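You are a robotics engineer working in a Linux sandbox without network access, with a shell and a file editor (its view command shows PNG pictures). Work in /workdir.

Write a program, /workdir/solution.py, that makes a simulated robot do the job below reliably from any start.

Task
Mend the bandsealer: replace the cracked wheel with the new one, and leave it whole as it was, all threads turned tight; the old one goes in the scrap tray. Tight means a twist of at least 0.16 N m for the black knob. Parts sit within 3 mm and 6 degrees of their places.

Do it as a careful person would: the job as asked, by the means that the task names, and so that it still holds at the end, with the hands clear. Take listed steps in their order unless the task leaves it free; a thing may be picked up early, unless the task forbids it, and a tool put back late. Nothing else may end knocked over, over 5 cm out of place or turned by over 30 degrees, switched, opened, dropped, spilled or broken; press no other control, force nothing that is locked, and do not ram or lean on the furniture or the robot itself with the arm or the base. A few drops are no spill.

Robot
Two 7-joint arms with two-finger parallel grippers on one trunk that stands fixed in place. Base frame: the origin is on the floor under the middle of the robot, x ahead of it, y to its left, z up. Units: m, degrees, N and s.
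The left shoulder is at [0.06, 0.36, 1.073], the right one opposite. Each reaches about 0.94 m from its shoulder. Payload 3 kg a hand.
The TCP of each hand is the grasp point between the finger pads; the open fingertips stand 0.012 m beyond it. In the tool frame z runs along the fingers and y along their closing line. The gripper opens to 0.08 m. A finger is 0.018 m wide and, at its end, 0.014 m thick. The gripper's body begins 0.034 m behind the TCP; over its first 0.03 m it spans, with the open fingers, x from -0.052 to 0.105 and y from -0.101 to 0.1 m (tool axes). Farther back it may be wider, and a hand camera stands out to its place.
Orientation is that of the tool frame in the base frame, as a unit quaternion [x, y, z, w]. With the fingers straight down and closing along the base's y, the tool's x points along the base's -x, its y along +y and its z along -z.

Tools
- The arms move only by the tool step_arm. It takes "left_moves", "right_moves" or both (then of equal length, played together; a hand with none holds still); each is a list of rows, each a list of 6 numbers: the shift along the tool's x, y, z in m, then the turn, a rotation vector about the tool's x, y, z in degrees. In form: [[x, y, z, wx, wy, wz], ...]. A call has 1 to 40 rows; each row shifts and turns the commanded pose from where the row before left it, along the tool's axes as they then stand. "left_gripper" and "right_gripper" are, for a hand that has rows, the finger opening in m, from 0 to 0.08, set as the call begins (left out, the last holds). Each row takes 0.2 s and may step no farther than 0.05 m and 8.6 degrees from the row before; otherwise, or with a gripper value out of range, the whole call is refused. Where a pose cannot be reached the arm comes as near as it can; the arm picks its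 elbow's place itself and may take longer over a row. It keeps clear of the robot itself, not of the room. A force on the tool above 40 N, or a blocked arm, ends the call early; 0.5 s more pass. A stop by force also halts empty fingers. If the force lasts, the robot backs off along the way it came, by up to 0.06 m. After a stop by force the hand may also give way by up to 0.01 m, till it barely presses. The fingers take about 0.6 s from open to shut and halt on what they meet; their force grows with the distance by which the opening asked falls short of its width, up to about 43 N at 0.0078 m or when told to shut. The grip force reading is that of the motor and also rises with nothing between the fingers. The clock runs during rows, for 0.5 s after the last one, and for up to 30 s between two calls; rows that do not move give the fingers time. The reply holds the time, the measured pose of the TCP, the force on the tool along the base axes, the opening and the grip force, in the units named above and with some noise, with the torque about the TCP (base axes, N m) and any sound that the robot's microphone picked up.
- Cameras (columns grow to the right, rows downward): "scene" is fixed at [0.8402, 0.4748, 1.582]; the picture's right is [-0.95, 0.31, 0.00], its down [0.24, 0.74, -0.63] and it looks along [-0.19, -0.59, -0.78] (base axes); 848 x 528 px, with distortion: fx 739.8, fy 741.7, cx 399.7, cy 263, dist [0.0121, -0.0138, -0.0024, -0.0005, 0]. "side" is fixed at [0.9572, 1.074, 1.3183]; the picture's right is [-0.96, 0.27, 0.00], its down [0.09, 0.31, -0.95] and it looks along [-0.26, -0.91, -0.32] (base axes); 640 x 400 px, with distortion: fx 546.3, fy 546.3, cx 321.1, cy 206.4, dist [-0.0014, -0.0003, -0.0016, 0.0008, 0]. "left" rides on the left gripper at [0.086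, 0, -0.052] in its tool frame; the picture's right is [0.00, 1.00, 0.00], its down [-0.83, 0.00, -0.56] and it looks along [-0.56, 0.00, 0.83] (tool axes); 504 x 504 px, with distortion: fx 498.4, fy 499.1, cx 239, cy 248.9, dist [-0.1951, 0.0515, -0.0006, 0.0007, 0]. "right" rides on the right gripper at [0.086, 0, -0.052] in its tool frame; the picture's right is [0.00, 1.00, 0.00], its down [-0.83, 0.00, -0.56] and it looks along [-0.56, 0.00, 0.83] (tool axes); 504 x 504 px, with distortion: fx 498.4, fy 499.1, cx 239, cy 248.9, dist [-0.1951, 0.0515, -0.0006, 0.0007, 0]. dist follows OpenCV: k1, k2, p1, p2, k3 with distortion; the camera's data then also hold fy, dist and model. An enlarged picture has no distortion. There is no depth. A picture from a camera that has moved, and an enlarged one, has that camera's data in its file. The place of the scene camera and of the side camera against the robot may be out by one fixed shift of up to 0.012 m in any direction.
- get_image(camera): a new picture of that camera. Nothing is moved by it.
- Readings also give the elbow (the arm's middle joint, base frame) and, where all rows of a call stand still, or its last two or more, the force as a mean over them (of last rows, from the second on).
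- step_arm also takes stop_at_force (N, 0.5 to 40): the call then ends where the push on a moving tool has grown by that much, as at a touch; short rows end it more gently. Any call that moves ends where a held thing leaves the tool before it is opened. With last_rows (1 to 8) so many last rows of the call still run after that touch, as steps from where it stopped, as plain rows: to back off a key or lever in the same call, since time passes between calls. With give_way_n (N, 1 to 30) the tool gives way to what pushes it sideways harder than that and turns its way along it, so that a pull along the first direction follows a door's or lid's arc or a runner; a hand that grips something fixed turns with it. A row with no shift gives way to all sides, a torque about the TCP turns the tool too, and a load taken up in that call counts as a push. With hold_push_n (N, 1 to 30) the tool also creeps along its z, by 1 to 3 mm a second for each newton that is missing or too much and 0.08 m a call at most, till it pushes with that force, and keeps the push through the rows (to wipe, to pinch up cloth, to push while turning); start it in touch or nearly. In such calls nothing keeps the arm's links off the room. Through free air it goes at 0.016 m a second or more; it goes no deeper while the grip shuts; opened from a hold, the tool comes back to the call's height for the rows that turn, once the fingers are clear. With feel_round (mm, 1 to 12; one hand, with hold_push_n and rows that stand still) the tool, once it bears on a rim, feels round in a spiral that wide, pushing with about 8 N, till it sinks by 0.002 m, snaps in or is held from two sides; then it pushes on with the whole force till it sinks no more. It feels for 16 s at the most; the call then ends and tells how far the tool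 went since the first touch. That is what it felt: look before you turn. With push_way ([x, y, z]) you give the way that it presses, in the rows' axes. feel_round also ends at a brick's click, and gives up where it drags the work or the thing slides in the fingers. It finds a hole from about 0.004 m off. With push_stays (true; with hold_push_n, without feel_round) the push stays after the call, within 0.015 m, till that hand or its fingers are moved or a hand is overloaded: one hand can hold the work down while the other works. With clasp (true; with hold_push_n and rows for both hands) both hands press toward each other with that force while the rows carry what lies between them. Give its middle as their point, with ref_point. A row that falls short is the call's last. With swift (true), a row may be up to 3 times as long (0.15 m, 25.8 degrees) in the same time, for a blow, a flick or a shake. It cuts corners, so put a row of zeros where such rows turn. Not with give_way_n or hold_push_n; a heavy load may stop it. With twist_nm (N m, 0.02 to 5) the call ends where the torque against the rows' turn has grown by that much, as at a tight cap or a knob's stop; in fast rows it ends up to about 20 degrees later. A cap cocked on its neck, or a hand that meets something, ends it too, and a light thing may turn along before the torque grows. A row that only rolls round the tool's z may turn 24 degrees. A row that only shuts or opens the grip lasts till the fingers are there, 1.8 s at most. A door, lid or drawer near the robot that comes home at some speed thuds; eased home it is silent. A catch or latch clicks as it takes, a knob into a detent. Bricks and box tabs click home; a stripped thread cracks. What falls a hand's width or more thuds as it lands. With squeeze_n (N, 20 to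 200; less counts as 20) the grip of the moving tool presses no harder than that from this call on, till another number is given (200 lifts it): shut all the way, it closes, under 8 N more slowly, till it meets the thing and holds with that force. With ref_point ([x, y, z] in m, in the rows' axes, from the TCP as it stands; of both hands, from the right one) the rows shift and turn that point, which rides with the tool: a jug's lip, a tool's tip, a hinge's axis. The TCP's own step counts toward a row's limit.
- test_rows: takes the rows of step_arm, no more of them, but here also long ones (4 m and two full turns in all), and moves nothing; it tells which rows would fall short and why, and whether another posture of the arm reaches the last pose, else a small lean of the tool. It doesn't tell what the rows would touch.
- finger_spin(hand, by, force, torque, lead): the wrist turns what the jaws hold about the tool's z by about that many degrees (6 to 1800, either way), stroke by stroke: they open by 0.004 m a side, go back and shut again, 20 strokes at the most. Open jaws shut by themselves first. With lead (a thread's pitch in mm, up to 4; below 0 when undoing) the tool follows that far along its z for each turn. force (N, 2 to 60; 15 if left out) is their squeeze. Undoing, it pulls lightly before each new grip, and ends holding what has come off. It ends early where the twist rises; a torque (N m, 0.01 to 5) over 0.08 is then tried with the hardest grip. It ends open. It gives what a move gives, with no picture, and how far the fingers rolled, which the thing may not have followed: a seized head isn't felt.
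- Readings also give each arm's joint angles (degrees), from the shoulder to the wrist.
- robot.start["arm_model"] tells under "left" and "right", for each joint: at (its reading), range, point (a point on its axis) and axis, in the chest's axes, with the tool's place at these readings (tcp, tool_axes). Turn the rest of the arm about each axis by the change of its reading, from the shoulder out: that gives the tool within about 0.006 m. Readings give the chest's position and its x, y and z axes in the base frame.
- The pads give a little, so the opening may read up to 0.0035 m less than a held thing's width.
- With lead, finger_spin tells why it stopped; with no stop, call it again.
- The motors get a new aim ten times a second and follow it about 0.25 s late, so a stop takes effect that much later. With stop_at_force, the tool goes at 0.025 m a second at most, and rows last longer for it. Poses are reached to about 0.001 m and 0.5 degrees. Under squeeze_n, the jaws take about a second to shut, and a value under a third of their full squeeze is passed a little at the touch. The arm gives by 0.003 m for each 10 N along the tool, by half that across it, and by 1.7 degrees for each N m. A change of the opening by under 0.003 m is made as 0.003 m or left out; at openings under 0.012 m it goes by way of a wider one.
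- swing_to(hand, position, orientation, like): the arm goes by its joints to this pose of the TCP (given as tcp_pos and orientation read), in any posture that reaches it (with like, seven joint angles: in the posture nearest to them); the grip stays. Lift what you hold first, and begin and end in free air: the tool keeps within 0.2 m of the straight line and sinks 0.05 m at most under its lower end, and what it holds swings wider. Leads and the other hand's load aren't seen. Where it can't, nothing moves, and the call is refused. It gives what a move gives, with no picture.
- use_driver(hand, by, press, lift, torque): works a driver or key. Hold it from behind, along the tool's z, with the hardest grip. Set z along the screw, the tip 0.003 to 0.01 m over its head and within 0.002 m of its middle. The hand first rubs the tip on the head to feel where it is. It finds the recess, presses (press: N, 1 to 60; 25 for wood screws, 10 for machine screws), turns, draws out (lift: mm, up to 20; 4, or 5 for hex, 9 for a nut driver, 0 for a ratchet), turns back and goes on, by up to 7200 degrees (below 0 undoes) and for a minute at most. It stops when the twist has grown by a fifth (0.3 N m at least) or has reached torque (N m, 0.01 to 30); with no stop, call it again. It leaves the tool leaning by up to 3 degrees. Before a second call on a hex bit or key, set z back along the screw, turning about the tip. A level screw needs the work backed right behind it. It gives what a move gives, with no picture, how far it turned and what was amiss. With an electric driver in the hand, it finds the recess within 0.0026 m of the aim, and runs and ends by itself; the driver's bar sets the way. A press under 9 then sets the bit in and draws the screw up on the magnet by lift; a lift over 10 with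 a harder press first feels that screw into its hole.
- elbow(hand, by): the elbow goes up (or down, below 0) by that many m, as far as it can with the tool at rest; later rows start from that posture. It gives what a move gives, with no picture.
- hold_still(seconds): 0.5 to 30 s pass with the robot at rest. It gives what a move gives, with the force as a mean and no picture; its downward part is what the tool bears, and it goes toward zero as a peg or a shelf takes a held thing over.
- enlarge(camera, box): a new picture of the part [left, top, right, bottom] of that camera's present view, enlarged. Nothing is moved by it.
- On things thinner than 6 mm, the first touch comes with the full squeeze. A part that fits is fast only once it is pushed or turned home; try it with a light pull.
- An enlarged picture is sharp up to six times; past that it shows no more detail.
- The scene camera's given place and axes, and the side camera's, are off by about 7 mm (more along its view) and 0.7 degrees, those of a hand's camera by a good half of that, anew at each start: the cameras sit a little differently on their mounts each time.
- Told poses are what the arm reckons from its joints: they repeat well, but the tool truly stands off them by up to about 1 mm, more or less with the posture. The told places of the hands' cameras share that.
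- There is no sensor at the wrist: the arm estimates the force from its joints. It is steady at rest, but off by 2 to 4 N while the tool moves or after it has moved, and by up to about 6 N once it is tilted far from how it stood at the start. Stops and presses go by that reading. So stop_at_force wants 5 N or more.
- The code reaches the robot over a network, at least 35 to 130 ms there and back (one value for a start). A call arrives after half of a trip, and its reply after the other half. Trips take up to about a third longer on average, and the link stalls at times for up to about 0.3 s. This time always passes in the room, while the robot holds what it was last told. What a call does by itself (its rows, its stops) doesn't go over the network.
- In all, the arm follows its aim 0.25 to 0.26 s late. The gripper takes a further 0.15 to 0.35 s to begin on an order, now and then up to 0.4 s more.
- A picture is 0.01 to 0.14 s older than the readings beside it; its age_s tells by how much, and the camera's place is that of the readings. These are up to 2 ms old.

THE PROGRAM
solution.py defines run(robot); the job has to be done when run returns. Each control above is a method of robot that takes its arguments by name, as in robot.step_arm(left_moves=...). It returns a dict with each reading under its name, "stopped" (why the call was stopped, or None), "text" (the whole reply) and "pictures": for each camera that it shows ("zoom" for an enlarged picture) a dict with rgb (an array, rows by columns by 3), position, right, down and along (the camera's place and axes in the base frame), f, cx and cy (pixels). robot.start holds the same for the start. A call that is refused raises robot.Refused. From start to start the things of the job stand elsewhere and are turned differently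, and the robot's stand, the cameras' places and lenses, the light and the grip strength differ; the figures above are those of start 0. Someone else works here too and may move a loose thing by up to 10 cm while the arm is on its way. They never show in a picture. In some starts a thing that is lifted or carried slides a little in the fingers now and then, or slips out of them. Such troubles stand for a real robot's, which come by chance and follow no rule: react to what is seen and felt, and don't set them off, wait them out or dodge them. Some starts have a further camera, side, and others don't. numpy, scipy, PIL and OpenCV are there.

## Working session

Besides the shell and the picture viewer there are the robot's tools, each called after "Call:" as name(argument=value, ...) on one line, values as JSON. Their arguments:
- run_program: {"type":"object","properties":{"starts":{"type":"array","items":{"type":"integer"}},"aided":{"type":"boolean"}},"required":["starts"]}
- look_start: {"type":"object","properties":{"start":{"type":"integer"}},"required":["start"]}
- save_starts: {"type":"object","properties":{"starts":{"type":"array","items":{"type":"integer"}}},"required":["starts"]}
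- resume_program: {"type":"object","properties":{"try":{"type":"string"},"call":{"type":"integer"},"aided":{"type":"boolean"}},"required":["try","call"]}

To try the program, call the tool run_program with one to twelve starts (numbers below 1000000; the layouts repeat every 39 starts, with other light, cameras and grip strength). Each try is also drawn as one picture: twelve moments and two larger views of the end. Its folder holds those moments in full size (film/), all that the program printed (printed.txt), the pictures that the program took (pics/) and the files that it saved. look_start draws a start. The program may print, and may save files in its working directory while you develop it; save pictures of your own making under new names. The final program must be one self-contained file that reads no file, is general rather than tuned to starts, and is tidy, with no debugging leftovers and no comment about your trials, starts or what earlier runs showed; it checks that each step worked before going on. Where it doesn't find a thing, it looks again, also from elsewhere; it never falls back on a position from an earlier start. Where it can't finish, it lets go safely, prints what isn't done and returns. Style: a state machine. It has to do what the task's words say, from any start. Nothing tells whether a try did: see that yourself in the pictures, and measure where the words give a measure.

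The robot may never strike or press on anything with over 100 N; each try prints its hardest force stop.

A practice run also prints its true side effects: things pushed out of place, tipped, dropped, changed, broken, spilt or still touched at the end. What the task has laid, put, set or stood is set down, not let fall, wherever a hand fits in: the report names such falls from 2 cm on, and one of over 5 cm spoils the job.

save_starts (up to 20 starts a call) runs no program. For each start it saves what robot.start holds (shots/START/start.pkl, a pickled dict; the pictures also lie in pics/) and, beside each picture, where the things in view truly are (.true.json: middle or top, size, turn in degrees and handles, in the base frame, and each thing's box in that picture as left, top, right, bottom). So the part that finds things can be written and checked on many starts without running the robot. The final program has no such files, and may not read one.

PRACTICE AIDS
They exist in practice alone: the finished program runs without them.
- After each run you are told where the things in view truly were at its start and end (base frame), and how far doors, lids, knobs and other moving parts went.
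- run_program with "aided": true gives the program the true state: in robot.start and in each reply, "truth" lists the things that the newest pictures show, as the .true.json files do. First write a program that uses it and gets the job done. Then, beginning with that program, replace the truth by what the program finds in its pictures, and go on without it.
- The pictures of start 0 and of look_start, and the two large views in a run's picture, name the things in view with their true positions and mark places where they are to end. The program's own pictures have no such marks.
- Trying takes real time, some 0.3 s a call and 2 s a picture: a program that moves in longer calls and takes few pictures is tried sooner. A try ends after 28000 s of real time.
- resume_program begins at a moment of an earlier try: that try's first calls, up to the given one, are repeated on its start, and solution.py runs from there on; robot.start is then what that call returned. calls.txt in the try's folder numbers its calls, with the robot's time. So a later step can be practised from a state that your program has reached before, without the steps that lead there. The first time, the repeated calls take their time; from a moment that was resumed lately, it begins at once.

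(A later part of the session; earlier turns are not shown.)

```bash
cd /workdir && cat src/g_job.py src/z_debug.py; cat lg.sh build.sh
```

```text
# ---------------------------------------------------------------------------------------- the job

class State(Enum):
    SURVEY = "look over the bench"
    UNSCREW = "unscrew the knob"
    PARK_KNOB = "put the knob aside"
    PULL_OLD = "pull the cracked wheel off"
    SCRAP_OLD = "put the cracked wheel in the scrap tray"
    FIT_NEW = "put the new wheel on the shaft"
    START_KNOB = "start the knob on its thread"
    TIGHTEN = "turn the knob tight"
    CHECK = "check the work"
    RECOVER = "draw back and free the hand"
    GIVE_UP = "let go safely"
    END = "end"


STEPS = list(State)[:list(State).index(State.RECOVER)]


class Job(Worker):
    """Each state is the method of the same name, which gives the next state or raises a Setback."""

    def __init__(self, robot):
        super().__init__(robot)
        self.state = self.step = State.SURVEY  # step: the one of the STEPS that is being worked on
        self.visits = Counter()
        self.shaft = None  # the pose of a seated wheel, as the fitter's camera saw the cracked one
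        self.seat = None  # the height of the tight knob, as it saw that

    def run(self):
        while self.state is not State.END:
            if self.state in STEPS:
                self.step = self.state
                self.visits[self.step] += 1
                if self.visits[self.step] > TRIES:
                    self.state = State.GIVE_UP
            try:
                self.state = getattr(self, self.state.name.lower())()
            except (Setback, self.robot.Refused) as setback:
                print(f"Could not {self.state.value}: {setback}.")
                self.state = {State.RECOVER: self.step, State.GIVE_UP: State.END}.get(self.state, State.RECOVER)

    def survey(self):
        """Find all that the job needs before anything is taken apart."""
        for self.hand in self.hands:
            self.park()
        self.find_sealer()
        self.fitter = self.handiest(self.sealer[:3, 3])
        self.old.pose, self.knob.pose = self.sealer, raised(self.sealer, KNOB_H)
        self.use(self.fitter)
        self.scan(self.overlook(apply(self.sealer, [0, 0.12, DECK_Z])))
        self.find(self.new)
        self.scan(self.find_tray())
        self.travel(self.over_shaft(0.11))
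        found, share = fit_outline(self.hand.view(), self.sealer, sealer_outline, [0.005] * 3 + [0.3, 0.3, 2],
                                   (0.004, 0.002, 0.001, 0.0005, 0.0005))
        if share < 0.55 or not self.hand.calibrated:
            raise Setback("the sealer could not be measured")
        self.sealer = levelled(found)
        self.old.pose, self.knob.pose = self.sealer, raised(self.sealer, KNOB_H)
        return State.UNSCREW

    def unscrew(self):
        if self.on_shaft(self.find(self.knob)):
            self.look_at_knob()
            self.seat = self.seat or self.knob.pose[2, 3]
            self.take_knob_off()
        return State.PARK_KNOB

    def park_knob(self):
        if not self.hand.part and self.on_shaft(self.find(self.knob)):
            return State.UNSCREW
        berth = Berth([self.sealer @ pose(KNOB_REST + KNOB_H * UP)])
        self.take(self.knob, berth)
        self.put(self.carry(berth, 0.04))
        if apart(self.find(self.knob), berth.places[0])[0] > 0.012:
            raise Setback("it does not stand where it was put")
        return State.PULL_OLD

    def pull_old(self):
        if self.shaft is None:
            self.reach_for(self.old, self.tray_berth())
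            self.shaft = self.old.pose
            self.lift(self.old)
        return State.SCRAP_OLD

    def scrap_old(self):
        if self.hand.part or not self.in_tray(self.find(self.old)):
            self.take(self.old, self.tray_berth())
            self.put(self.carry_to_tray())
        if not self.in_tray(self.find(self.old)):
            raise Setback("it lies outside the tray")
        return State.FIT_NEW

    def fit_new(self):
        if not self.seated(self.find(self.new)):
            berth = Berth([self.shaft], 90, lean=25)
            self.take(self.new, berth)
            self.slip_over(self.carry(berth, WHEEL_H + STUD_TOP + 0.012), WHEEL_H)
            self.release()
        if not self.seated(self.find(self.new)):
            raise Setback("it does not sit on its seat")
        return State.START_KNOB

    def start_knob(self):
        if self.hand.part or not self.on_shaft(self.find(self.knob)):
            berth = Berth([raised(self.shaft, KNOB_H + THREAD_LENGTH)], lean=4)
            self.take(self.knob, berth)
            self.slip_over(self.carry(berth, 0.02), STUD_TOP - THREAD_LENGTH)
            self.knob.pose, self.hand.part = levelled(self.hand.tool @ self.hand.held), None
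            self.spin(360, torque=TIGHT)
        return State.TIGHTEN

    def tighten(self):
        if not self.on_shaft(self.find(self.knob)):
            return State.START_KNOB
        self.look_at_knob()
        for _ in range(7):
            before = self.knob.pose[2, 3]
            self.reach_knob()
            tight = "torque asked" in self.spin(720, torque=TIGHT)
            self.look_at_knob()
            seated = self.knob.pose[2, 3] < self.seat + 0.0015
            if tight and seated:
                return State.CHECK
            if not seated and (tight or self.knob.pose[2, 3] > before - 0.0008):
                print("The knob has not taken its thread; it is started anew.")
                self.take_knob_off()
                return State.START_KNOB
        raise Setback("it does not come tight")

    def check(self):
        """The wheel and the knob were measured on the shaft; the scrap is looked at once more."""
        self.refine(self.old, self.find_tray())
        if not self.in_tray(self.find(self.old)):
            return State.SCRAP_OLD
        self.park()
        print("The new wheel is on, the knob is tight, and the cracked wheel lies in the scrap tray.")
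        return State.END

    def recover(self):
        hand = self.hand
        if not hand.part:
            hand.open(min(hand.opening + 0.004, 0.08))
        if hand.tool[2, 3] < self.bench + LOW:
            hand.move(raised(hand.tool, 0.04), 0.005, PULL)
        if hand.part:
            self.gauge()
            self.map_room()
            self.put(self.carry(Berth(self.rests(hand.part)), 0.04))
        return self.step

    def give_up(self):
        print("Not done: " + "; ".join(step.value for step in STEPS[STEPS.index(self.step):]) + ".")
        if self.hand.part:
            self.hand.move(raised(self.hand.tool, self.bench - self.hand.tool[2, 3]), 0.004, TOUCH)
            self.release()
        self.park()
        return State.END

    # The knob on its stud.

    def look_at_knob(self):
        """Measure the knob from just above it."""
        self.use(self.fitter)
        self.hand.open(2 * KNOB_R + TAKE_PLAY)
        self.travel(self.over_shaft(self.knob.pose[2, 3] - self.sealer[2, 3] + 0.035))
        self.refine(self.knob)
        if self.knob.pose is None or not self.on_shaft(self.knob.pose):
            raise Setback("the knob is not on its stud")

    def reach_knob(self):
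        self.hand.go(pose(self.knob.pose[:3, 3] - self.knob.depth * UP, self.over_shaft(0)[:3, :3]), 0.005, TOUCH)

    def take_knob_off(self):
        for _ in range(6):
            self.reach_knob()
            self.spin(-720)
            if self.hand.opening < 2 * KNOB_R + 0.003:
                self.lift(self.knob)
                return
            self.look_at_knob()
        raise Setback("the knob does not come off its thread")

    def spin(self, by, **options):
        """Turn the knob along its thread. Gives the reason why that ended early, if it did."""
        hand, before = self.hand, self.hand.tool
        reply = hand.call("finger_spin", hand=hand.name, by=by, force=25, lead=np.sign(by) * THREAD_PITCH, **options)
        self.knob.pose = pose(hand.tool[:3, 3] - before[:3, 3]) @ self.knob.pose
        return reply["stopped"] or ""

    # The wheels' places.

    def seated(self, place):
        return apart(place, self.shaft)[0] < 0.003

    def in_tray(self, place):
        x, y, z = apply(inverse(self.tray), self.old.middle(place))
        return (np.abs([x, y]) < TRAY_HALF - WHEEL_H / 2).all() and z < TRAY_H + 0.005

    def tray_berth(self):
        spots = ((0, 0), (0, 0.012), (0, -0.012), (0.008, 0), (-0.008, 0))
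        return Berth([self.tray @ pose([x, y, TRAY_WALL + WHEEL_H]) for x, y in spots])

    def carry_to_tray(self):
        """Bring the held wheel over the tray, following the tray if it has been moved."""
        for _ in range(4):
            goal, expected = self.carry(self.tray_berth(), 0.1), self.tray
            seen = spot_tray(self.hand.view(), Plan(expected[:2, 3], 0.2), self.bench)
            if seen:
                self.tray = seen[0][1]
            else:
                self.find_tray()
            if seen and apart(self.tray, expected)[0] < 0.008 and abs(wrap(yaw_of(inverse(expected) @ self.tray), 180)) < 10:
                return goal
        raise Setback("the tray does not stay in one place")


def run(robot):
    Job(robot).run()


# ---- development layer
import pickle, sys, time as _t
_LOG = open("log.txt", "w"); _SH = []; _TR = {}; _N = [0]; _J = []
def _six(m): return np.r_[m[:3, 3] * 1000, Rotation.from_matrix(m[:3, :3]).as_rotvec(degrees=True)].round(1).tolist()
def _log(*a): print(*a, file=_LOG, flush=True)
class _Spy:
    def __init__(s, r): s._r = r; s.start = r.start; s.Refused = r.Refused
    def __getattr__(s, n):
        f = getattr(s._r, n)
        def g(**k):
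            r = f(**k); _N[0] += 1
            for t in r.get("truth") or []: _TR[t["name"]] = t
            h = k.get("hand") or ("left" if "left_moves" in k else "right")
            if n in ("get_image", "enlarge"): _log(_N[0], n, k.get("camera"))
            elif n == "test_rows": _log(_N[0], n, r["text"][:200])
            else:
                extra = [l for l in r["text"].split("\n") if not l.startswith(("left_", "right_", "chest", "time", "left joints", "right joints", "stops so", "stopped"))]
                T = pose(r[h + "_tcp_pos"], Rotation.from_quat(r[h + "_orientation"]).as_matrix())
                _log(_N[0], n[:4], h[0], len(k.get(h + "_moves", [])), *[f"{a[-7:]}={b}" for a, b in k.items() if "moves" not in a and a != "hand"], "t", r["time"], r[h + "_tcp_pos"],
                     "yaw %.1f lean %.1f" % (yaw_of(T), 180 - tilt_of(T)), "F", r[h + "_ft_force"], "Mz", r[h + "_moment"][2], "w", r[h + "_opening"], "q7", r[h + "_joint angles"][-1], (r["stopped"] or "")[:360], extra or "")
            return r
        return g
def _wrapm(cls, name, post):
    f = getattr(cls, name)
    def g(self, *a, **k):
        r = f(self, *a, **k); post(self, r, *a, **k); return r
    setattr(cls, name, g)
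_TN = {"knob": "black knob"}
def _pm(part, r, view, guess, *a, **k):
    t = _TR.get(_TN.get(part.name, part.name)); e = ""
    if t:
        e = "err %s yaw %.1f truetilt %s" % (((part.middle(r[0]) - t["centre"]) * 1000).round(1).tolist(), wrap(yaw_of(r[0]) - t["yaw"] - (22.5 if part.name == "knob" else 0), part.symmetry), t["tilt"])
    _log("   measure", part.name, "share %.2f" % r[1], "d %.2f" % apart(view.camera, r[0])[0], "moved", _six(inverse(guess) @ r[0]), "tilt %.1f" % tilt_of(r[0]), e)
_wrapm(Part, "measure", _pm)
def _pv(h, v):
    _SH.append(dict(n=_N[0], hand=h.name, held=h.held if h.part else None, pic=h.readings["pictures"][h.name], tool=v.tool, opening=v.opening, mount=h.mount, truth=dict(_TR), state=_J[0].state.name))
_wrapm(Hand, "view", _pv)
def _pp(w, r, part, berth):
    h, tool, rest = r; loc = inverse(part.pose) @ tool
    _log("   plan", part.name, h.name, "yaw(sealer) %.0f lean %.0f" % (yaw_of(inverse(w.sealer) @ tool), np.degrees(np.arctan2(-tool[2, 0], -tool[2, 2]))), "off", (loc[:3, 3] * 1000).round().tolist(),
         "gap %.0f" % (1000 * w.room.clearance(h, tool[None], hand_skin(2 * part.radius + TAKE_PLAY))[0]), "strain %.1f" % h.strain(tool), rest and apply(inverse(w.sealer), rest.places[0][:3, 3]).round(3).tolist())
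_wrapm(Worker, "plan", _pp)
_fo = fit_outline
def fit_outline(view, guess, outline, *a, **k):
    r = _fo(view, guess, outline, *a, **k)
    if outline in (sealer_outline, finger_outline): _log("   fit", outline.__name__, "share %.2f" % r[1], "moved", _six(inverse(guess) @ r[0]), "at", _six(r[0]))
    return r
_st = spot_tray
def spot_tray(*a, **k):
    R = _st(*a, **k); t = _TR.get("scrap tray"); r = R[0] if R else (0, None)
    _log("   tray %.2f" % r[0], r[1] is not None and (r[1][:2, 3].round(3), round(float(yaw_of(r[1])))), t and (t["centre"], t["yaw"] % 180))
    return R
for _s in State:
    if hasattr(Job, _s.name.lower()):
        def _mk(name):
            f = getattr(Job, name)
            def g(self):
                _log("==", name, "cpu %.0f" % _t.process_time())
                try: return f(self)
                except Setback as e: _log("!! setback", e); raise
            setattr(Job, name, g)
        _mk(_s.name.lower())
def run(robot):
    job = Job(_Spy(robot)); _J.append(job)
    try: job.run()
    finally:
        print(dict((k.name, v) for k, v in job.visits.items() if v != 1), job.state.name)
        pickle.dump(dict(shots=_SH, points=job.room.points, sealer=job.sealer, tray=job.tray), open("dump.pkl", "wb"))
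# lg.sh run from-pattern [n] [width]
sed -n "/$2/,\$p" runs/$1/log.txt | grep -v get_image | grep -v "measure.*share 0.[0-4]" | awk '/measure/{c++; if(c>3) next} !/measure/{c=0} {print}' | head -${3:-60} | sed 's/t_force=8.0/g8/; s/ueeze_n=40.0//; s/truetilt/tt/; s/, / /g; s/ Mz [-0-9.]*//; s/ q7 [-0-9.]*//; s/stopped in row/STOP/; s/the commanded pose.*measured one//; s/the force on the tool changed by as much.*/touch/' | cut -c1-${4:-330}
cd /workdir
cat src/a_head.py src/b_view.py src/c_fit.py src/d_hand.py src/e_room.py src/f_job.py src/g_job.py > final.py
cp final.py per.py
if [ "$1" = final ]; then cp final.py solution.py; else cat final.py src/z_debug.py > solution.py; fi
python3 -m py_compile solution.py; wc -l final.py
```

Call:
run_program(starts=[5,26,20,42,31,38,34,10,7,27,0,14], aided=true)

```text
start 5: the program ran to its end; ended at 619 s after 151 calls; force stops 0; side effects: none; picture: runs/017_start5/film.png
truly, at the start (base frame, m): new wheel middle [0.788, 0.189, 0.752], turned 156.0 degrees; black knob middle [0.588, 0.134, 0.846], turned -135.0 degrees; cracked wheel middle [0.588, 0.134, 0.824], turned -135.0 degrees; band scrap top [0.527, -0.044, 0.744], turned -139.0 degrees; band sealer leaflet middle [0.815, -0.087, 0.873], turned -133.0 degrees; scrap tray middle [0.527, -0.044, 0.755], turned -139.0 degrees
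truly, at the end (base frame, m): new wheel middle [0.587, 0.134, 0.824], turned -135.0 degrees; black knob middle [0.588, 0.134, 0.846], turned 3.0 degrees; cracked wheel middle [0.528, -0.047, 0.756], turned 142.0 degrees; band scrap top [0.526, -0.044, 0.744], turned -139.0 degrees
The new wheel is on, the knob is tight, and the cracked wheel lies in the scrap tray.
{} END

start 26: the program ran to its end; ended at 378 s after 96 calls; force stops 0; side effects: none; picture: runs/017_start26/film.png
truly, at the start (base frame, m): new wheel middle [0.923, 0.259, 0.752], turned -105.0 degrees; black knob middle [0.588, 0.134, 0.846], turned -135.0 degrees; cracked wheel middle [0.588, 0.134, 0.824], turned -135.0 degrees; band scrap top [0.548, -0.071, 0.744], turned -155.0 degrees; band sealer leaflet middle [0.804, -0.118, 0.873], turned -141.0 degrees; scrap tray middle [0.548, -0.071, 0.755], turned -155.0 degrees
truly, at the end (base frame, m): new wheel middle [0.923, 0.259, 0.752], turned -105.0 degrees; black knob middle [0.599, 0.033, 0.816], turned -72.0 degrees; cracked wheel middle [0.543, -0.078, 0.756], turned -116.0 degrees; band scrap top [0.549, -0.071, 0.744], turned -155.0 degrees
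Could not put the new wheel on the shaft: the new wheel cannot be reached.
Could not put the new wheel on the shaft: the new wheel cannot be reached.
Could not put the new wheel on the shaft: the new wheel cannot be reached.
Could not put the new wheel on the shaft: the new wheel cannot be reached.
Could not put the new wheel on the shaft: the new wheel cannot be reached.
Not done: put the new wheel on the shaft; start the knob on its thread; turn the knob tight; check the work.
{'FIT_NEW': 6} END

start 20: the program ran to its end; ended at 689 s after 189 calls; force stops 0; side effects: none; picture: runs/017_start20/film.png
truly, at the start (base frame, m): new wheel middle [0.817, 0.096, 0.752], turned -97.0 degrees; black knob middle [0.721, -0.19, 0.846], turned -90.0 degrees; cracked wheel middle [0.721, -0.19, 0.824], turned -90.0 degrees; band scrap top [0.799, -0.39, 0.744], turned -69.0 degrees
truly, at the end (base frame, m): new wheel middle [0.721, -0.19, 0.824], turned 90.0 degrees; black knob middle [0.721, -0.19, 0.846], turned 137.0 degrees; cracked wheel middle [0.8, -0.392, 0.756], turned -38.0 degrees; band scrap top [0.799, -0.39, 0.744], turned -69.0 degrees
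Could not put the new wheel on the shaft: the new wheel slipped out of the fingers.
The new wheel is on, the knob is tight, and the cracked wheel lies in the scrap tray.
{'FIT_NEW': 2} END

start 42: the program ran to its end; ended at 627 s after 152 calls; force stops 0; side effects: none; picture: runs/017_start42/film.png
truly, at the start (base frame, m): new wheel middle [0.525, -0.489, 0.752], turned 71.0 degrees; black knob middle [0.51, -0.321, 0.846], turned 180.0 degrees; cracked wheel middle [0.51, -0.321, 0.824], turned -180.0 degrees; band scrap top [0.365, -0.472, 0.744], turned -155.0 degrees; scrap tray middle [0.365, -0.472, 0.755], turned -155.0 degrees; band sealer leaflet middle [0.548, -0.724, 0.873], turned -179.0 degrees
truly, at the end (base frame, m): new wheel middle [0.51, -0.321, 0.824], turned -91.0 degrees; black knob middle [0.51, -0.321, 0.846], turned -84.0 degrees; cracked wheel middle [0.371, -0.471, 0.756], turned -96.0 degrees; band scrap top [0.365, -0.472, 0.744], turned -155.0 degrees; scrap tray middle [0.365, -0.472, 0.755], turned -155.0 degrees
The new wheel is on, the knob is tight, and the cracked wheel lies in the scrap tray.
{} END

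start 31: the program ran to its end; ended at 683 s after 186 calls; force stops 0; side effects: none; picture: runs/017_start31/film.png
truly, at the start (base frame, m): new wheel middle [0.77, -0.018, 0.752], turned 141.0 degrees; black knob middle [0.658, 0.063, 0.846], turned -135.0 degrees; cracked wheel middle [0.658, 0.063, 0.824], turned -135.0 degrees; band scrap top [0.673, -0.138, 0.744], turned -108.0 degrees; scrap tray middle [0.673, -0.138, 0.755], turned -108.0 degrees
truly, at the end (base frame, m): new wheel middle [0.659, 0.063, 0.824], turned 135.0 degrees; black knob middle [0.658, 0.063, 0.846], turned -68.0 degrees; cracked wheel middle [0.676, -0.139, 0.756], turned 103.0 degrees; band scrap top [0.674, -0.139, 0.744], turned -108.0 degrees
The new wheel is on, the knob is tight, and the cracked wheel lies in the scrap tray.
{} END

start 38: the program ran to its end; ended at 638 s after 172 calls; force stops 0; side effects: none; picture: runs/017_start38/film.png
truly, at the start (base frame, m): new wheel middle [0.784, -0.435, 0.752], turned 136.0 degrees; black knob middle [0.51, -0.321, 0.846], turned 180.0 degrees; cracked wheel middle [0.51, -0.321, 0.824], turned -180.0 degrees; band scrap top [0.34, -0.389, 0.744], turned -151.0 degrees; band sealer leaflet middle [0.457, -0.674, 0.873], turned -178.0 degrees; scrap tray middle [0.34, -0.389, 0.755], turned -151.0 degrees
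truly, at the end (base frame, m): new wheel middle [0.51, -0.321, 0.824], turned 89.0 degrees; black knob middle [0.51, -0.321, 0.846], turned -163.0 degrees; cracked wheel middle [0.34, -0.392, 0.756], turned -119.0 degrees; band scrap top [0.341, -0.389, 0.744], turned -151.0 degrees; band sealer leaflet middle [0.457, -0.674, 0.873], turned -178.0 degrees; scrap tray middle [0.341, -0.389, 0.755], turned -151.0 degrees
Could not put the new wheel on the shaft: the new wheel slipped out of the fingers.
The new wheel is on, the knob is tight, and the cracked wheel lies in the scrap tray.
{'FIT_NEW': 2} END

start 34: the program ran to its end; ended at 662 s after 169 calls; force stops 0; side effects: none; picture: runs/017_start34/film.png
truly, at the start (base frame, m): new wheel middle [0.783, 0.171, 0.752], turned 132.0 degrees; black knob middle [0.721, -0.19, 0.846], turned -90.0 degrees; cracked wheel middle [0.721, -0.19, 0.824], turned -90.0 degrees; band scrap top [0.83, -0.351, 0.744], turned -107.0 degrees; scrap tray middle [0.83, -0.351, 0.755], turned -107.0 degrees
truly, at the end (base frame, m): new wheel middle [0.721, -0.19, 0.824], turned -1.0 degrees; black knob middle [0.721, -0.19, 0.846], turned -43.0 degrees; cracked wheel middle [0.835, -0.356, 0.756], turned -15.0 degrees; band scrap top [0.831, -0.351, 0.744], turned -107.0 degrees
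The new wheel is on, the knob is tight, and the cracked wheel lies in the scrap tray.
{} END

start 10: the program ran to its end; ended at 631 s after 167 calls; force stops 0; side effects: none; picture: runs/017_start10/film.png
truly, at the start (base frame, m): new wheel middle [0.942, 0.271, 0.752], turned -172.0 degrees; black knob middle [0.658, 0.063, 0.846], turned -135.0 degrees; cracked wheel middle [0.658, 0.063, 0.824], turned -135.0 degrees; band scrap top [0.598, -0.185, 0.744], turned -136.0 degrees; scrap tray middle [0.598, -0.185, 0.755], turned -136.0 degrees; band sealer leaflet middle [0.954, -0.153, 0.873], turned -127.0 degrees
truly, at the end (base frame, m): new wheel middle [0.658, 0.063, 0.824], turned -44.0 degrees; black knob middle [0.658, 0.063, 0.846], turned -99.0 degrees; cracked wheel middle [0.601, -0.191, 0.756], turned 134.0 degrees; band scrap top [0.598, -0.186, 0.744], turned -136.0 degrees
The new wheel is on, the knob is tight, and the cracked wheel lies in the scrap tray.
{} END

start 7: the program ran to its end; ended at 507 s after 159 calls; force stops 0; side effects: none; picture: runs/017_start7/film.png
truly, at the start (base frame, m): new wheel middle [0.902, 0.192, 0.752], turned -62.0 degrees; black knob middle [0.588, 0.134, 0.846], turned -135.0 degrees; cracked wheel middle [0.588, 0.134, 0.824], turned -135.0 degrees; band scrap top [0.548, -0.109, 0.744], turned -117.0 degrees; scrap tray middle [0.548, -0.109, 0.755], turned -117.0 degrees
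truly, at the end (base frame, m): new wheel middle [0.902, 0.192, 0.752], turned -62.0 degrees; black knob middle [0.599, 0.033, 0.816], turned -72.0 degrees; cracked wheel middle [0.552, -0.11, 0.756], turned 93.0 degrees; band scrap top [0.548, -0.109, 0.744], turned -117.0 degrees
Could not put the new wheel on the shaft: the new wheel does not stay in one place.
Could not put the new wheel on the shaft: the left hand stopped 6 mm short.
Could not put the new wheel on the shaft: the left hand stopped 89 mm short.
Could not put the new wheel on the shaft: the left hand stopped 127 mm short.
Could not put the new wheel on the shaft: the left hand stopped 116 mm short.
Not done: put the new wheel on the shaft; start the knob on its thread; turn the knob tight; check the work.
{'FIT_NEW': 6} END

start 27: the program ran to its end; ended at 737 s after 170 calls; force stops 0; side effects: none; picture: runs/017_start27/film.png
truly, at the start (base frame, m): new wheel middle [0.857, -0.366, 0.752], turned -106.0 degrees; black knob middle [0.66, -0.271, 0.846], turned 180.0 degrees; cracked wheel middle [0.66, -0.271, 0.824], turned -180.0 degrees; band scrap top [0.457, -0.393, 0.744], turned 154.0 degrees; scrap tray middle [0.457, -0.393, 0.755], turned 154.0 degrees
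truly, at the end (base frame, m): new wheel middle [0.66, -0.271, 0.824], turned 90.0 degrees; black knob middle [0.66, -0.271, 0.846], turned -53.0 degrees; cracked wheel middle [0.454, -0.396, 0.756], turned -117.0 degrees; band scrap top [0.457, -0.393, 0.744], turned 154.0 degrees; scrap tray middle [0.457, -0.393, 0.755], turned 154.0 degrees
The new wheel is on, the knob is tight, and the cracked wheel lies in the scrap tray.
{} END

start 0: the program ran to its end; ended at 624 s after 149 calls; force stops 0; side effects: none; picture: runs/017_start0/film.png
truly, at the start (base frame, m): new wheel middle [0.626, 0.068, 0.752], turned 29.0 degrees; black knob middle [0.729, 0.063, 0.846], turned -135.0 degrees; cracked wheel middle [0.729, 0.063, 0.824], turned -135.0 degrees; band scrap top [0.645, -0.113, 0.744], turned -126.0 degrees; scrap tray middle [0.645, -0.113, 0.755], turned -126.0 degrees
truly, at the end (base frame, m): new wheel middle [0.729, 0.063, 0.824], turned 44.0 degrees; black knob middle [0.729, 0.063, 0.846], turned -18.0 degrees; cracked wheel middle [0.649, -0.111, 0.756], turned 143.0 degrees; band scrap top [0.645, -0.113, 0.744], turned -126.0 degrees
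The new wheel is on, the knob is tight, and the cracked wheel lies in the scrap tray.
{} END

start 14: the program ran to its end; ended at 610 s after 146 calls; force stops 0; side effects: none; picture: runs/017_start14/film.png
truly, at the start (base frame, m): new wheel middle [0.667, 0.163, 0.752], turned -74.0 degrees; black knob middle [0.658, 0.063, 0.846], turned -135.0 degrees; cracked wheel middle [0.658, 0.063, 0.824], turned -135.0 degrees; band scrap top [0.552, -0.116, 0.744], turned -105.0 degrees; scrap tray middle [0.552, -0.116, 0.755], turned -105.0 degrees; band sealer leaflet middle [0.91, -0.169, 0.873], turned -142.0 degrees
truly, at the end (base frame, m): new wheel middle [0.658, 0.063, 0.824], turned -45.0 degrees; black knob middle [0.658, 0.063, 0.846], turned -53.0 degrees; cracked wheel middle [0.554, -0.119, 0.756], turned 105.0 degrees; band scrap top [0.552, -0.116, 0.744], turned -105.0 degrees
The new wheel is on, the knob is tight, and the cracked wheel lies in the scrap tray.
{} END
```

```bash
cd /workdir && sed -i 's/ | grep -v "measure.\*share 0.\[0-4\]"//' lg.sh && cat lg.sh && sh lg.sh 017_start7 "== fit_new" 70 260
```

```text
# lg.sh run from-pattern [n] [width]
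sed -n "/$2/,\$p" runs/$1/log.txt | grep -v get_image | awk '/measure/{c++; if(c>3) next} !/measure/{c=0} {print}' | head -${3:-60} | sed 's/t_force=8.0/g8/; s/ueeze_n=40.0//; s/truetilt/tt/; s/, / /g; s/ Mz [-0-9.]*//; s/ q7 [-0-9.]*//; s/stopped in row/STOP/; s/the commanded pose.*measured one//; s/the force on the tool changed by as much.*/touch/' | cut -c1-${4:-330}
== fit_new cpu 56
   plan new wheel left yaw(sealer) 123 lean 30 off [0.0 0.0 -2.0] gap 15 strain 1.8 [-0.22 -0.05 -0.072]
94 step l 1 gripper=0.067  t 369.6 [0.5518 -0.1099 0.826] yaw -146.6 lean 0.5 F [1.0 -0.3 0.3] w 0.0674  
95 step l 2 t 371.6 [0.5515 -0.1095 0.8547] yaw -146.6 lean 0.5 F [-0.9 0.0 0.0] w 0.0674  
96 step l 22 t 376.5 [0.8751 0.1993 0.8557] yaw -11.6 lean 30.1 F [2.3 2.1 -1.5] w 0.0674  
97 step l 3 t 377.7 [0.8753 0.1998 0.8144] yaw -11.7 lean 30.0 F [1.1 1.9 -0.4] w 0.0674  
   measure new wheel share 0.63 d 0.14 moved [-2.2 -0.3 0.2 -0.2 -0.2 -0.2] tilt 0.3 err [1.0 0.1 0.7] yaw 0.1 tt 0
99 step l 2 t 379.1 [0.8859 0.1953 0.7929] yaw -11.6 lean 30.1 F [2.1 1.1 -2.3] w 0.0674  
100 step l 8 g8 t 381.3 [0.9026 0.1926 0.7624] yaw -11.6 lean 30.1 F [1.3 2.6 -2.3] w 0.0674  
   measure new wheel share 0.29 d 0.09 moved [-6.8 5.7 1.3 0.3 -0.1 -25.1] tilt 0.3 err [-7.8 2.0 2.0] yaw -25.0 tt 0
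   measure new wheel share 0.30 d 0.09 moved [9.2 -4.2 2.9 -0.3 0.2 28.2] tilt 0.3 err [-9.9 -0.1 2.4] yaw 0.2 tt 0
   measure new wheel share 0.17 d 0.20 moved [-3.1 4.2 1.6 -0.3 0.3 0.5] tilt 0.4 err [93.7 -45.7 1.1] yaw -27.5 tt 0
102 step l 4 t 392.5 [0.8736 0.1976 0.8146] yaw -11.6 lean 29.9 F [1.9 2.3 -0.5] w 0.0674  
103 step l 1 gripper=0.06  t 394.3 [0.8736 0.1978 0.8144] yaw -11.7 lean 29.7 F [1.8 2.4 -0.5] w 0.0603  
104 step l 3 t 395.6 [0.8737 0.1977 0.8445] yaw -11.7 lean 29.7 F [0.8 3.1 -0.8] w 0.0603  
105 step l 14 t 399.0 [0.6286 0.094 1.0991] yaw 19.8 lean 10.3 F [1.2 1.1 -0.8] w 0.0603  
   measure new wheel share 0.82 d 0.54 moved [7.5 2.9 -2.1 0.1 -0.3 28.9] tilt 0.3 err [6.5 3.1 -2.6] yaw 0.9 tt 0
   measure new wheel share 0.05 d 0.68 moved [33.9 -9.9 -23.9 -0.1 0.0 28.1] tilt 0.1 err [188.8 -143.8 -24.4] yaw 0.1 tt 0
   measure new wheel share 0.03 d 0.48 moved [-27.3 -10.1 19.8 0.0 -0.0 -21.8] tilt 0.1 err [-52.3 -18.0 19.3] yaw 40.2 tt 0
107 step l 3 t 401.3 [0.611 0.0571 1.1091] yaw 19.8 lean 10.3 F [-0.4 1.7 -0.1] w 0.0603  
109 step l 3 t 402.7 [0.5964 0.0823 1.1241] yaw 19.8 lean 10.3 F [0.3 1.6 -0.5] w 0.0603  
111 step l 10 t 408.3 [0.7537 0.1406 0.919] yaw 20.3 lean 19.6 F [1.0 1.7 -0.5] w 0.0603  
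   measure new wheel share 0.80 d 0.31 moved [-4.2 0.4 2.5 0.0 -0.2 -0.3] tilt 0.6 err [2.6 1.4 -0.1] yaw 0.5 tt 0
113 step l 3 t 409.9 [0.7418 0.1024 0.9296] yaw 20.3 lean 19.6 F [1.0 0.5 -0.2] w 0.0603  
115 step l 3 t 411.1 [0.7209 0.1282 0.9434] yaw 20.2 lean 19.7 F [1.4 1.0 1.2] w 0.0603  
   plan new wheel left yaw(sealer) 123 lean 30 off [0.0 0.0 -2.0] gap 8 strain 1.8 [-0.22 -0.05 -0.072]
117 step l 1 gripper=0.067  t 419.2 [0.7209 0.1282 0.9433] yaw 20.3 lean 19.6 F [1.3 1.1 1.2] w 0.0674  
118 step l 8 t 422.3 [0.8753 0.1993 0.8451] yaw -11.8 lean 30.2 F [0.5 2.3 -1.2] w 0.0674  
119 step l 3 t 423.5 [0.8757 0.1992 0.8143] yaw -11.2 lean 30.1 F [1.2 1.8 -1.2] w 0.0674  
   measure new wheel share 0.62 d 0.14 moved [-1.8 -0.3 0.8 -0.2 -0.2 -0.6] tilt 0.3 err [1.1 0.2 0.7] yaw -0.1 tt 0
121 step l 2 t 424.9 [0.8854 0.1953 0.7926] yaw -11.4 lean 29.7 F [1.7 1.6 -0.3] w 0.0674  
122 step l 8 g8 t 427.0 [0.9032 0.1927 0.7626] yaw -11.8 lean 30.2 F [0.8 2.2 -1.2] w 0.0674  
   measure new wheel share 0.59 d 0.10 moved [-1.4 1.5 0.5 -1.3 -1.0 20.2] tilt 1.6 err [-0.6 0.8 1.2] yaw 20.1 tt 0
124 step l 4 t 428.9 [0.8735 0.1978 0.8145] yaw -11.4 lean 30.0 F [0.7 2.5 -1.2] w 0.0674  
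   plan new wheel left yaw(sealer) 123 lean 30 off [-0.0 0.0 -2.0] gap 10 strain 1.6 [-0.22 -0.05 -0.072]
125 step l 2 t 435.4 [0.874 0.1977 0.8342] yaw -11.4 lean 30.0 F [0.6 1.3 -1.2] w 0.0674  
126 step l 2 t 436.3 [0.8715 0.1987 0.8352] yaw -11.8 lean 30.1 F [0.4 2.3 -0.9] w 0.0674  
127 step l 2 t 437.3 [0.8717 0.2 0.8146] yaw -11.8 lean 30.0 F [1.5 2.4 -1.8] w 0.0674  
   measure new wheel share 0.61 d 0.14 moved [0.7 -1.6 -0.4 -0.2 -0.1 -19.8] tilt 0.2 err [0.8 0.3 0.8] yaw 0.3 tt 0
   plan new wheel left yaw(sealer) 123 lean 30 off [0.0 -0.0 -2.0] gap 10 strain 1.7 [-0.22 -0.05 -0.072]
129 step l 2 t 444.2 [0.8716 0.2 0.8352] yaw -11.8 lean 30.0 F [0.6 1.5 -1.6] w 0.0674  
130 step l 2 t 445.2 [0.8735 0.1982 0.8338] yaw -11.8 lean 30.0 F [1.0 2.8 -0.8] w 0.0674  
131 step l 2 t 446.1 [0.8736 0.1983 0.8154] yaw -11.7 lean 30.0 F [2.6 1.8 -0.7] w 0.0674  
   measure new wheel share 0.63 d 0.14 moved [0.1 -0.2 -0.1 -0.2 -0.2 -0.5] tilt 0.3 err [1.1 0.2 0.7] yaw -0.2 tt 0
133 step l 2 t 447.6 [0.8858 0.1954 0.7924] yaw -11.8 lean 29.8 F [2.5 2.5 -1.0] w 0.0674  
134 step l 8 g8 t 449.8 [0.9028 0.1925 0.7635] yaw -11.8 lean 29.9 F [1.4 2.2 -0.7] w 0.0674  
   measure new wheel share 0.62 d 0.10 moved [-0.6 0.3 -0.0 -0.8 -0.6 10.6] tilt 1.0 err [0.5 0.1 0.7] yaw 10.5 tt 0
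136 step l 3 t 451.4 [0.8736 0.1982 0.8148] yaw -11.3 lean 30.1 F [0.7 1.7 -0.4] w 0.0674  
!! setback the new wheel does not stay in one place
== recover cpu 99
137 step l 1 gripper=0.0714  t 452.8 [0.8736 0.1983 0.8145] yaw -11.3 lean 30.0 F [0.3 1.7 -0.6] w 0.0714  
138 step l 10 t_force=25.0 t 455.3 [0.8741 0.198 0.8536] yaw -11.3 lean 30.0 F [0.1 2.9 -2.0] w 0.0714  
== fit_new cpu 99
   plan new wheel left yaw(sealer) -47 lean -30 off [0.0 0.0 -2.0] gap 16 strain 2.2 [-0.22 -0.05 -0.072]
139 step l 1 gripper=0.067  t 460.9 [0.8741 0.1982 0.8535] yaw -11.3 lean 30.0 F [0.1 3.0 -2.0] w 0.0674  
140 step l 2 t 462.5 [0.8739 0.1984 0.8647] yaw -11.3 lean 30.0 F [1.8 2.4 -0.3] w 0.0674  
141 step l 30 t 465.1 [0.8708 0.1969 0.8647] yaw -67.3 lean 10.3 F [1.8 0.4 -0.3] w 0.0674  ['left hand out of reach approached as far as the arm can: row 10 (row 10: the arm is stretched; short by 0.002 m and 3.0 degrees)']
142 step l 21 g8 t 466.0 [0.8698 0.1979 0.8657] yaw -68.8 lean 9.9 F [1.7 1.3 1.2] w 0.0674  ['left hand out of reach approached as far as the arm can: row 1 (row 1: the arm is stretched; short by 0.002 m and 5.0 degrees)']
!! setback the left hand stopped 6 mm short
== recover cpu 104
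143 step l 1 gripper=0.0714  t 467.1 [0.8698 0.1971 0.8653] yaw -68.8 lean 10.0 F [1.4 1.0 0.7] w 0.0714  
144 step l 10 t_force=25.0 t 469.7 [0.8693 0.1977 0.9059] yaw -68.8 lean 10.0 F [2.6 1.0 0.2] w 0.0714  
== fit_new cpu 104
   plan new wheel left yaw(sealer) -47 lean -30 off [0.0 0.0 -2.0] gap 16 strain 2.2 [-0.22 -0.05 -0.072]
145 step l 1 gripper=0.067  t 475.5 [0.8692 0.1976 0.9057] yaw -68.8 lean 10.0 F [2.5 1.0 0.2] w 0.0674  
146 step l 21 t 476.9 [0.8683 0.1972 0.905] yaw -69.3 lean 9.4 F [1.8 2.1 0.9] w 0.0674  ['left hand out of reach approached as far as the arm can: row 1 (row 1: the arm is stretched; short by 0.004 m and 5.0 degrees)']
147 step l 20 g8 t 477.7 [0.867 0.1973 0.9036] yaw -70.9 lean 8.9 F [0.8 0.9 -0.4] w 0.0674  ['left hand out of reach approached as far as the arm can: row 1 (row 1: the arm is stretched; short by 0.004 m and 5.0 degrees)']
!! setback the left hand stopped 89 mm short
== recover cpu 110
148 step l 1 gripper=0.0714  t 478.9 [0.8669 0.1972 0.9036] yaw -70.9 lean 8.9 F [0.9 0.9 -0.3] w 0.0714  
```

```bash
cd /workdir && sh lg.sh 017_start20 "== fit_new" 60 260; echo; sh lg.sh 017_start38 "== fit_new" 40 260
```

```text
== fit_new cpu 41
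   plan new wheel left yaw(sealer) 104 lean 20 off [0.0 0.0 -2.0] gap 16 strain 0.5 [-0.16 -0.1 -0.072]
83 step r 20 t 319.1 [0.3601 -0.4588 1.1536] yaw -0.1 lean 0.3 F [0.2 0.7 0.4] w 0.0605  
84 step l 1 gripper=0.06  t 320.5 [0.3602 0.4597 1.1531] yaw -0.0 lean 0.1 F [-1.2 -0.2 0.8] w 0.06  
85 step l 17 t 324.6 [0.5518 0.0487 1.0991] yaw 9.9 lean 9.9 F [-0.3 -1.0 1.3] w 0.06  
   fit finger_outline share 1.00 moved [-0.7 -0.5 -1.2 -0.0 -0.0 -0.3] at [464.6 33.8 1133.8 93.1 111.3 44.9]
87 step l 1 gripper=0.067  t 326.4 [0.5522 0.049 1.0996] yaw 9.9 lean 9.9 F [-0.6 -0.8 1.3] w 0.067  
88 step l 14 t 329.9 [0.7988 0.092 0.8177] yaw 13.6 lean 20.0 F [-0.7 -1.4 1.0] w 0.067  
   measure new wheel share 0.73 d 0.14 moved [-0.7 0.9 1.4 0.1 0.1 -0.1] tilt 0.2 err [0.7 0.9 -0.1] yaw 0.4 tt 0
90 step l 2 t 331.5 [0.8057 0.0941 0.7947] yaw 13.5 lean 20.2 F [0.8 -0.6 -0.1] w 0.067  
91 step l 9 g8 t 333.9 [0.8182 0.0967 0.7613] yaw 13.5 lean 20.2 F [-0.8 -1.7 1.9] w 0.067  
   measure new wheel share 0.43 d 0.10 moved [-0.1 -0.3 0.3 0.1 0.3 0.6] tilt 0.3 err [0.5 0.5 0.1] yaw 1.0 tt 0
   measure new wheel share 0.47 d 0.10 moved [6.0 1.7 0.8 0.0 0.4 -6.3] tilt 0.4 err [0.6 0.5 0.1] yaw 0.7 tt 0
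   measure new wheel share 0.36 d 0.11 moved [-12.2 -3.8 -4.4 -0.5 4.4 17.5] tilt 4.4 err [5.6 2.8 -5.0] yaw 24.5 tt 0
93 step l 1 gripper=0.0  t 347.7 [0.8182 0.0966 0.7615] yaw 13.5 lean 20.2 F [-0.8 -1.8 2.1] w 0.0519  
94 step l 4 t_force=25.0 t 349.1 [0.818 0.0968 0.7738] yaw 13.5 lean 20.2 F [-0.8 -0.5 -1.1] w 0.0519  
95 step l 3 t 351.3 [0.8181 0.0965 0.8239] yaw 13.5 lean 20.2 F [-0.2 -1.9 0.6] w 0.042 STOP 3 (left hand): the held thing left the tool;  
!! setback the new wheel slipped out of the fingers
== recover cpu 62
96 step l 1 gripper=0.046  t 352.8 [0.8182 0.0968 0.8242] yaw 13.6 lean 20.2 F [0.0 -1.8 0.4] w 0.0462  
97 step l 10 t_force=25.0 t 355.4 [0.8169 0.0964 0.8637] yaw 13.6 lean 20.2 F [-1.0 -0.5 0.2] w 0.0462  
== fit_new cpu 62
98 step l 1 gripper=0.06  t 356.7 [0.817 0.0964 0.8637] yaw 13.6 lean 20.2 F [-1.1 -0.6 0.1] w 0.0604  
99 step l 12 t 359.8 [0.6294 0.0638 1.0994] yaw 10.0 lean 0.3 F [0.4 -0.2 1.6] w 0.0604  
   measure new wheel share 0.83 d 0.48 moved [5.9 0.8 -2.3 0.1 -0.1 -6.4] tilt 0.2 err [3.0 3.3 -3.0] yaw -0.4 tt 0
   measure new wheel share 0.02 d 0.50 moved [16.1 3.0 -35.5 -0.0 0.0 -25.9] tilt 0.0 err [-10.8 -2.5 -36.2] yaw -19.9 tt 0
101 step l 3 t 362.0 [0.611 0.0276 1.1096] yaw 9.9 lean 0.3 F [-0.3 -0.9 2.8] w 0.0604  
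103 step l 3 t 363.3 [0.5955 0.0583 1.1252] yaw 10.0 lean 0.3 F [0.0 -2.6 0.1] w 0.0604  
105 step l 10 t 369.1 [0.7103 0.1015 0.9177] yaw 9.9 lean 9.6 F [0.7 -0.3 1.8] w 0.0604  
   measure new wheel share 0.85 d 0.28 moved [-0.8 -1.9 1.9 0.3 0.3 0.1] tilt 0.4 err [2.0 1.6 -1.1] yaw -0.4 tt 0
107 step l 3 t 370.7 [0.6957 0.0639 0.9286] yaw 10.0 lean 9.6 F [-0.4 0.0 1.0] w 0.0604  
109 step l 3 t 372.1 [0.6755 0.0962 0.9419] yaw 10.0 lean 9.7 F [0.3 -2.8 2.5] w 0.0604  
   plan new wheel left yaw(sealer) 114 lean 20 off [0.0 0.0 -2.0] gap 18 strain 0.3 [-0.16 -0.1 -0.072]
111 step l 1 gripper=0.067  t 380.8 [0.6755 0.096 0.9417] yaw 10.0 lean 9.6 F [0.0 -2.8 2.5] w 0.0673  
112 step l 7 t 383.5 [0.794 0.1089 0.8182] yaw 23.6 lean 20.2 F [-0.1 -1.3 0.9] w 0.0673  
   measure new wheel share 0.72 d 0.14 moved [-1.2 -0.9 1.0 0.1 0.2 0.8] tilt 0.3 err [0.6 0.7 -0.1] yaw 0.4 tt 0
114 step l 2 t 384.9 [0.801 0.1127 0.7946] yaw 23.6 lean 20.1 F [-1.1 -1.4 0.7] w 0.0673  
115 step l 8 g8 t 387.1 [0.8113 0.116 0.7629] yaw 23.6 lean 19.9 F [-1.1 -1.3 1.0] w 0.0673  
   measure new wheel share 0.49 d 0.11 moved [-0.0 -0.2 0.8 0.0 0.1 -1.2] tilt 0.1 err [0.6 0.5 0.7] yaw -0.8 tt 0
   measure new wheel share 0.46 d 0.11 moved [2.0 1.8 1.4 -0.0 0.2 -7.3] tilt 0.2 err [0.7 0.5 0.7] yaw -1.3 tt 0
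   measure new wheel share 0.51 d 0.11 moved [-19.5 -9.8 1.3 0.1 0.1 -7.1] tilt 0.1 err [1.2 0.8 0.6] yaw -1.1 tt 0
117 step l 1 gripper=0.0  t 397.9 [0.811 0.1162 0.7624] yaw 23.6 lean 19.9 F [-1.0 -1.4 1.2] w 0.0517  
118 step l 4 t_force=25.0 t 399.3 [0.8118 0.1161 0.7745] yaw 23.6 lean 19.9 F [-0.8 -0.9 -0.2] w 0.0517  
119 step l 3 t 401.5 [0.8115 0.1163 0.8145] yaw 23.6 lean 19.9 F [-0.8 -2.0 0.5] w 0.0517  
120 step l 12 t 404.5 [0.6214 -0.0304 0.8152] yaw -59.6 lean 19.9 F [0.4 -0.3 -1.1] w 0.0517  
121 step l 2 t 405.5 [0.621 -0.0298 0.8001] yaw -59.5 lean 19.9 F [-0.5 0.5 0.4] w 0.0517  
   measure new wheel share 0.34 d 0.11 moved [-0.7 -0.2 -0.1 -0.0 0.0 1.4] tilt 0.5 err [0.2 0.3 0.3] yaw 0.5 tt 0
   measure new wheel share 0.34 d 0.11 moved [-0.7 -0.2 -0.1 -0.0 0.0 1.4] tilt 0.5 err [0.2 0.3 0.3] yaw 0.5 tt 0
123 step l 2 t 408.3 [0.6206 -0.0304 0.7971] yaw -60.8 lean 20.1 F [-0.3 -0.3 1.1] w 0.0517  
124 step l 8 g8 t 410.5 [0.6209 -0.0307 0.7665] yaw -60.8 lean 19.7 F [-0.8 -0.2 1.4] w 0.0517  
125 step l 12 g8 t 412.3 [0.6213 -0.0307 0.7625] yaw -60.8 lean 19.8 F [-1.3 0.3 1.8] w 0.0517 STOP 6 (left hand): touch
126 step l 1 gripper=0.06  t 413.5 [0.6213 -0.0307 0.7626] yaw -60.8 lean 19.8 F [-0.6 0.0 1.5] w 0.0597  
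127 step l 6 t 415.4 [0.612 -0.012 0.8187] yaw -61.3 lean 19.9 F [0.5 -1.2 0.4] w 0.0597  
   measure new wheel share 0.72 d 0.15 moved [0.4 0.4 -0.4 0.2 0.2 -1.1] tilt 0.2 err [-0.1 0.1 0.2] yaw 0.1 tt 0
   plan new wheel right yaw(sealer) -151 lean -5 off [0.0 -0.0 -2.0] gap 17 strain 0.0 None
129 step l 23 t 422.5 [0.3586 0.4593 1.1527] yaw 0.1 lean 0.3 F [-1.1 -0.5 1.3] w 0.0597  
130 step r 1 gripper=0.067  t 423.5 [0.3605 -0.459 1.1535] yaw -0.1 lean 0.3 F [0.9 -1.4 -0.1] w 0.0675  
131 step r 22 t 428.6 [0.619 -0.0251 0.8226] yaw 119.2 lean 5.0 F [0.2 -1.1 1.4] w 0.0675  
   measure new wheel share 0.91 d 0.14 moved [-0.4 -0.0 -0.1 0.2 -0.3 0.1] tilt 0.3 err [-0.1 0.3 0.1] yaw 0.2 tt 0
133 step r 2 t 430.0 [0.62 -0.0278 0.7975] yaw 119.2 lean 5.0 F [0.7 -0.9 1.6] w 0.0675  

== fit_new cpu 38
   plan new wheel right yaw(sealer) 166 lean 0 off [-0.0 0.0 -2.0] gap 20 strain 0.0 None
87 step r 1 gripper=0.067  t 329.5 [0.3628 -0.3897 0.8222] yaw 3.9 lean 20.2 F [-0.6 -0.6 0.2] w 0.0673  
88 step r 3 t 331.8 [0.3627 -0.3892 0.8718] yaw 3.9 lean 20.2 F [-0.1 -1.6 1.9] w 0.0673  
89 step r 16 t 335.6 [0.7866 -0.435 0.8725] yaw -13.1 lean 0.2 F [-0.3 -1.2 0.3] w 0.0673  
90 step r 3 t 336.9 [0.7871 -0.4345 0.8228] yaw -13.1 lean 0.4 F [-1.3 0.1 -0.1] w 0.0673  
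   measure new wheel share 0.90 d 0.14 moved [-1.8 -1.3 1.2 0.1 0.2 -0.3] tilt 0.2 err [0.9 0.9 1.2] yaw 0.5 tt 0
92 step r 2 t 338.6 [0.7849 -0.4346 0.7979] yaw -13.6 lean 0.2 F [0.2 -0.4 0.7] w 0.0673  
93 step r 8 g8 t 340.8 [0.7857 -0.4338 0.763] yaw -13.1 lean 0.2 F [0.0 -2.2 1.2] w 0.0673  
   measure new wheel share 0.89 d 0.10 moved [0.2 0.2 0.0 -0.1 0.9 0.3] tilt 1.0 err [1.0 0.9 1.2] yaw 0.8 tt 0
95 step r 1 gripper=0.0  t 343.4 [0.7857 -0.4339 0.7631] yaw -13.1 lean 0.2 F [0.6 -2.0 1.6] w 0.0512  
96 step r 4 t_force=25.0 t 344.8 [0.7858 -0.4337 0.7752] yaw -13.1 lean 0.2 F [1.8 -2.0 -1.0] w 0.0512  
97 step r 5 t 347.2 [0.7857 -0.4337 0.8621] yaw -13.2 lean 0.4 F [1.4 -0.4 1.5] w 0.0412 STOP 4 (right hand): the held thing left the tool;  
!! setback the new wheel slipped out of the fingers
== recover cpu 44
98 step r 1 gripper=0.045200000000000004  t 348.6 [0.7855 -0.4338 0.8615] yaw -13.1 lean 0.1 F [0.8 0.3 0.4] w 0.0456  
99 step r 10 t_force=25.0 t 351.3 [0.7858 -0.4334 0.9016] yaw -13.1 lean 0.1 F [0.0 -0.4 1.4] w 0.0456  
== fit_new cpu 44
100 step r 1 gripper=0.06  t 352.6 [0.7858 -0.4335 0.9015] yaw -13.1 lean 0.1 F [0.0 -0.4 1.4] w 0.0605  
101 step r 13 t 355.9 [0.601 -0.2135 1.0996] yaw -50.1 lean 10.1 F [1.2 -1.9 -0.2] w 0.0605  
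   measure new wheel share 0.82 d 0.53 moved [6.3 -6.7 -2.6 -0.2 -0.2 41.7] tilt 0.3 err [5.1 -0.4 -2.4] yaw 0.7 tt 0
   measure new wheel share 0.04 d 0.50 moved [-9.9 7.6 4.1 0.1 -0.0 22.3] tilt 0.1 err [-23.2 35.9 4.2] yaw -18.7 tt 0
103 step r 3 t 358.4 [0.6113 -0.2533 1.11] yaw -50.1 lean 10.0 F [1.0 -1.0 -1.1] w 0.0605  
105 step r 4 t 360.0 [0.5789 -0.1854 1.1242] yaw -50.1 lean 10.1 F [-1.2 -1.5 0.4] w 0.0605  
107 step r 10 t 366.4 [0.6937 -0.3042 0.9204] yaw -50.1 lean 19.9 F [-0.8 -0.8 1.4] w 0.0605  
   measure new wheel share 0.80 d 0.31 moved [-1.7 2.9 2.6 -0.1 -0.0 0.6] tilt 0.4 err [1.9 0.6 0.2] yaw 1.3 tt 0
109 step r 3 t 368.1 [0.6983 -0.3432 0.9307] yaw -50.1 lean 19.9 F [2.1 -0.3 0.8] w 0.0605  
111 step r 4 t 369.6 [0.6707 -0.2778 0.9445] yaw -50.1 lean 19.9 F [2.1 -0.8 0.7] w 0.0605  
   plan new wheel right yaw(sealer) 162 lean 0 off [-0.0 0.0 -2.0] gap 14 strain 0.0 None
113 step r 1 gripper=0.067  t 374.6 [0.6707 -0.2779 0.9446] yaw -50.1 lean 19.9 F [2.3 -0.7 0.7] w 0.0676  
114 step r 9 t 378.1 [0.793 -0.4235 0.8231] yaw -17.5 lean 0.5 F [-0.2 0.8 -0.1] w 0.0676  
   measure new wheel share 0.89 d 0.14 moved [-0.5 1.1 0.9 0.2 -0.1 -0.4] tilt 0.2 err [0.7 1.3 1.1] yaw 1.0 tt 0
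116 step r 2 t 379.6 [0.7917 -0.4228 0.7983] yaw -17.5 lean 0.2 F [-1.7 -0.6 1.2] w 0.0676  
117 step r 9 g8 t 382.0 [0.7918 -0.4229 0.763] yaw -17.5 lean 0.2 F [0.8 -1.1 0.1] w 0.0676  
   measure new wheel share 0.89 d 0.10 moved [-0.3 0.0 0.1 0.9 0.2 -0.2] tilt 0.9 err [0.3 1.1 1.2] yaw 0.8 tt 0
119 step r 1 gripper=0.0  t 384.5 [0.7918 -0.4229 0.7631] yaw -17.9 lean 0.3 F [1.4 -0.5 0.8] w 0.0512  
120 step r 4 t_force=25.0 t 385.9 [0.7914 -0.4231 0.775] yaw -17.9 lean 0.3 F [-0.7 -0.5 -0.7] w 0.0512  
121 step r 5 t 388.6 [0.7913 -0.4223 0.8848] yaw -17.9 lean 0.3 F [0.7 0.1 -1.7] w 0.0512  
122 step r 11 t 391.4 [0.5103 -0.3217 0.8838] yaw -59.5 lean 0.2 F [-0.1 -1.0 0.7] w 0.0512  
   measure new wheel share 0.89 d 0.10 moved [0.1 -0.0 -0.2 1.3 0.1 0.1] tilt 1.0 err [0.1 0.7 0.7] yaw 0.4 tt 0
```

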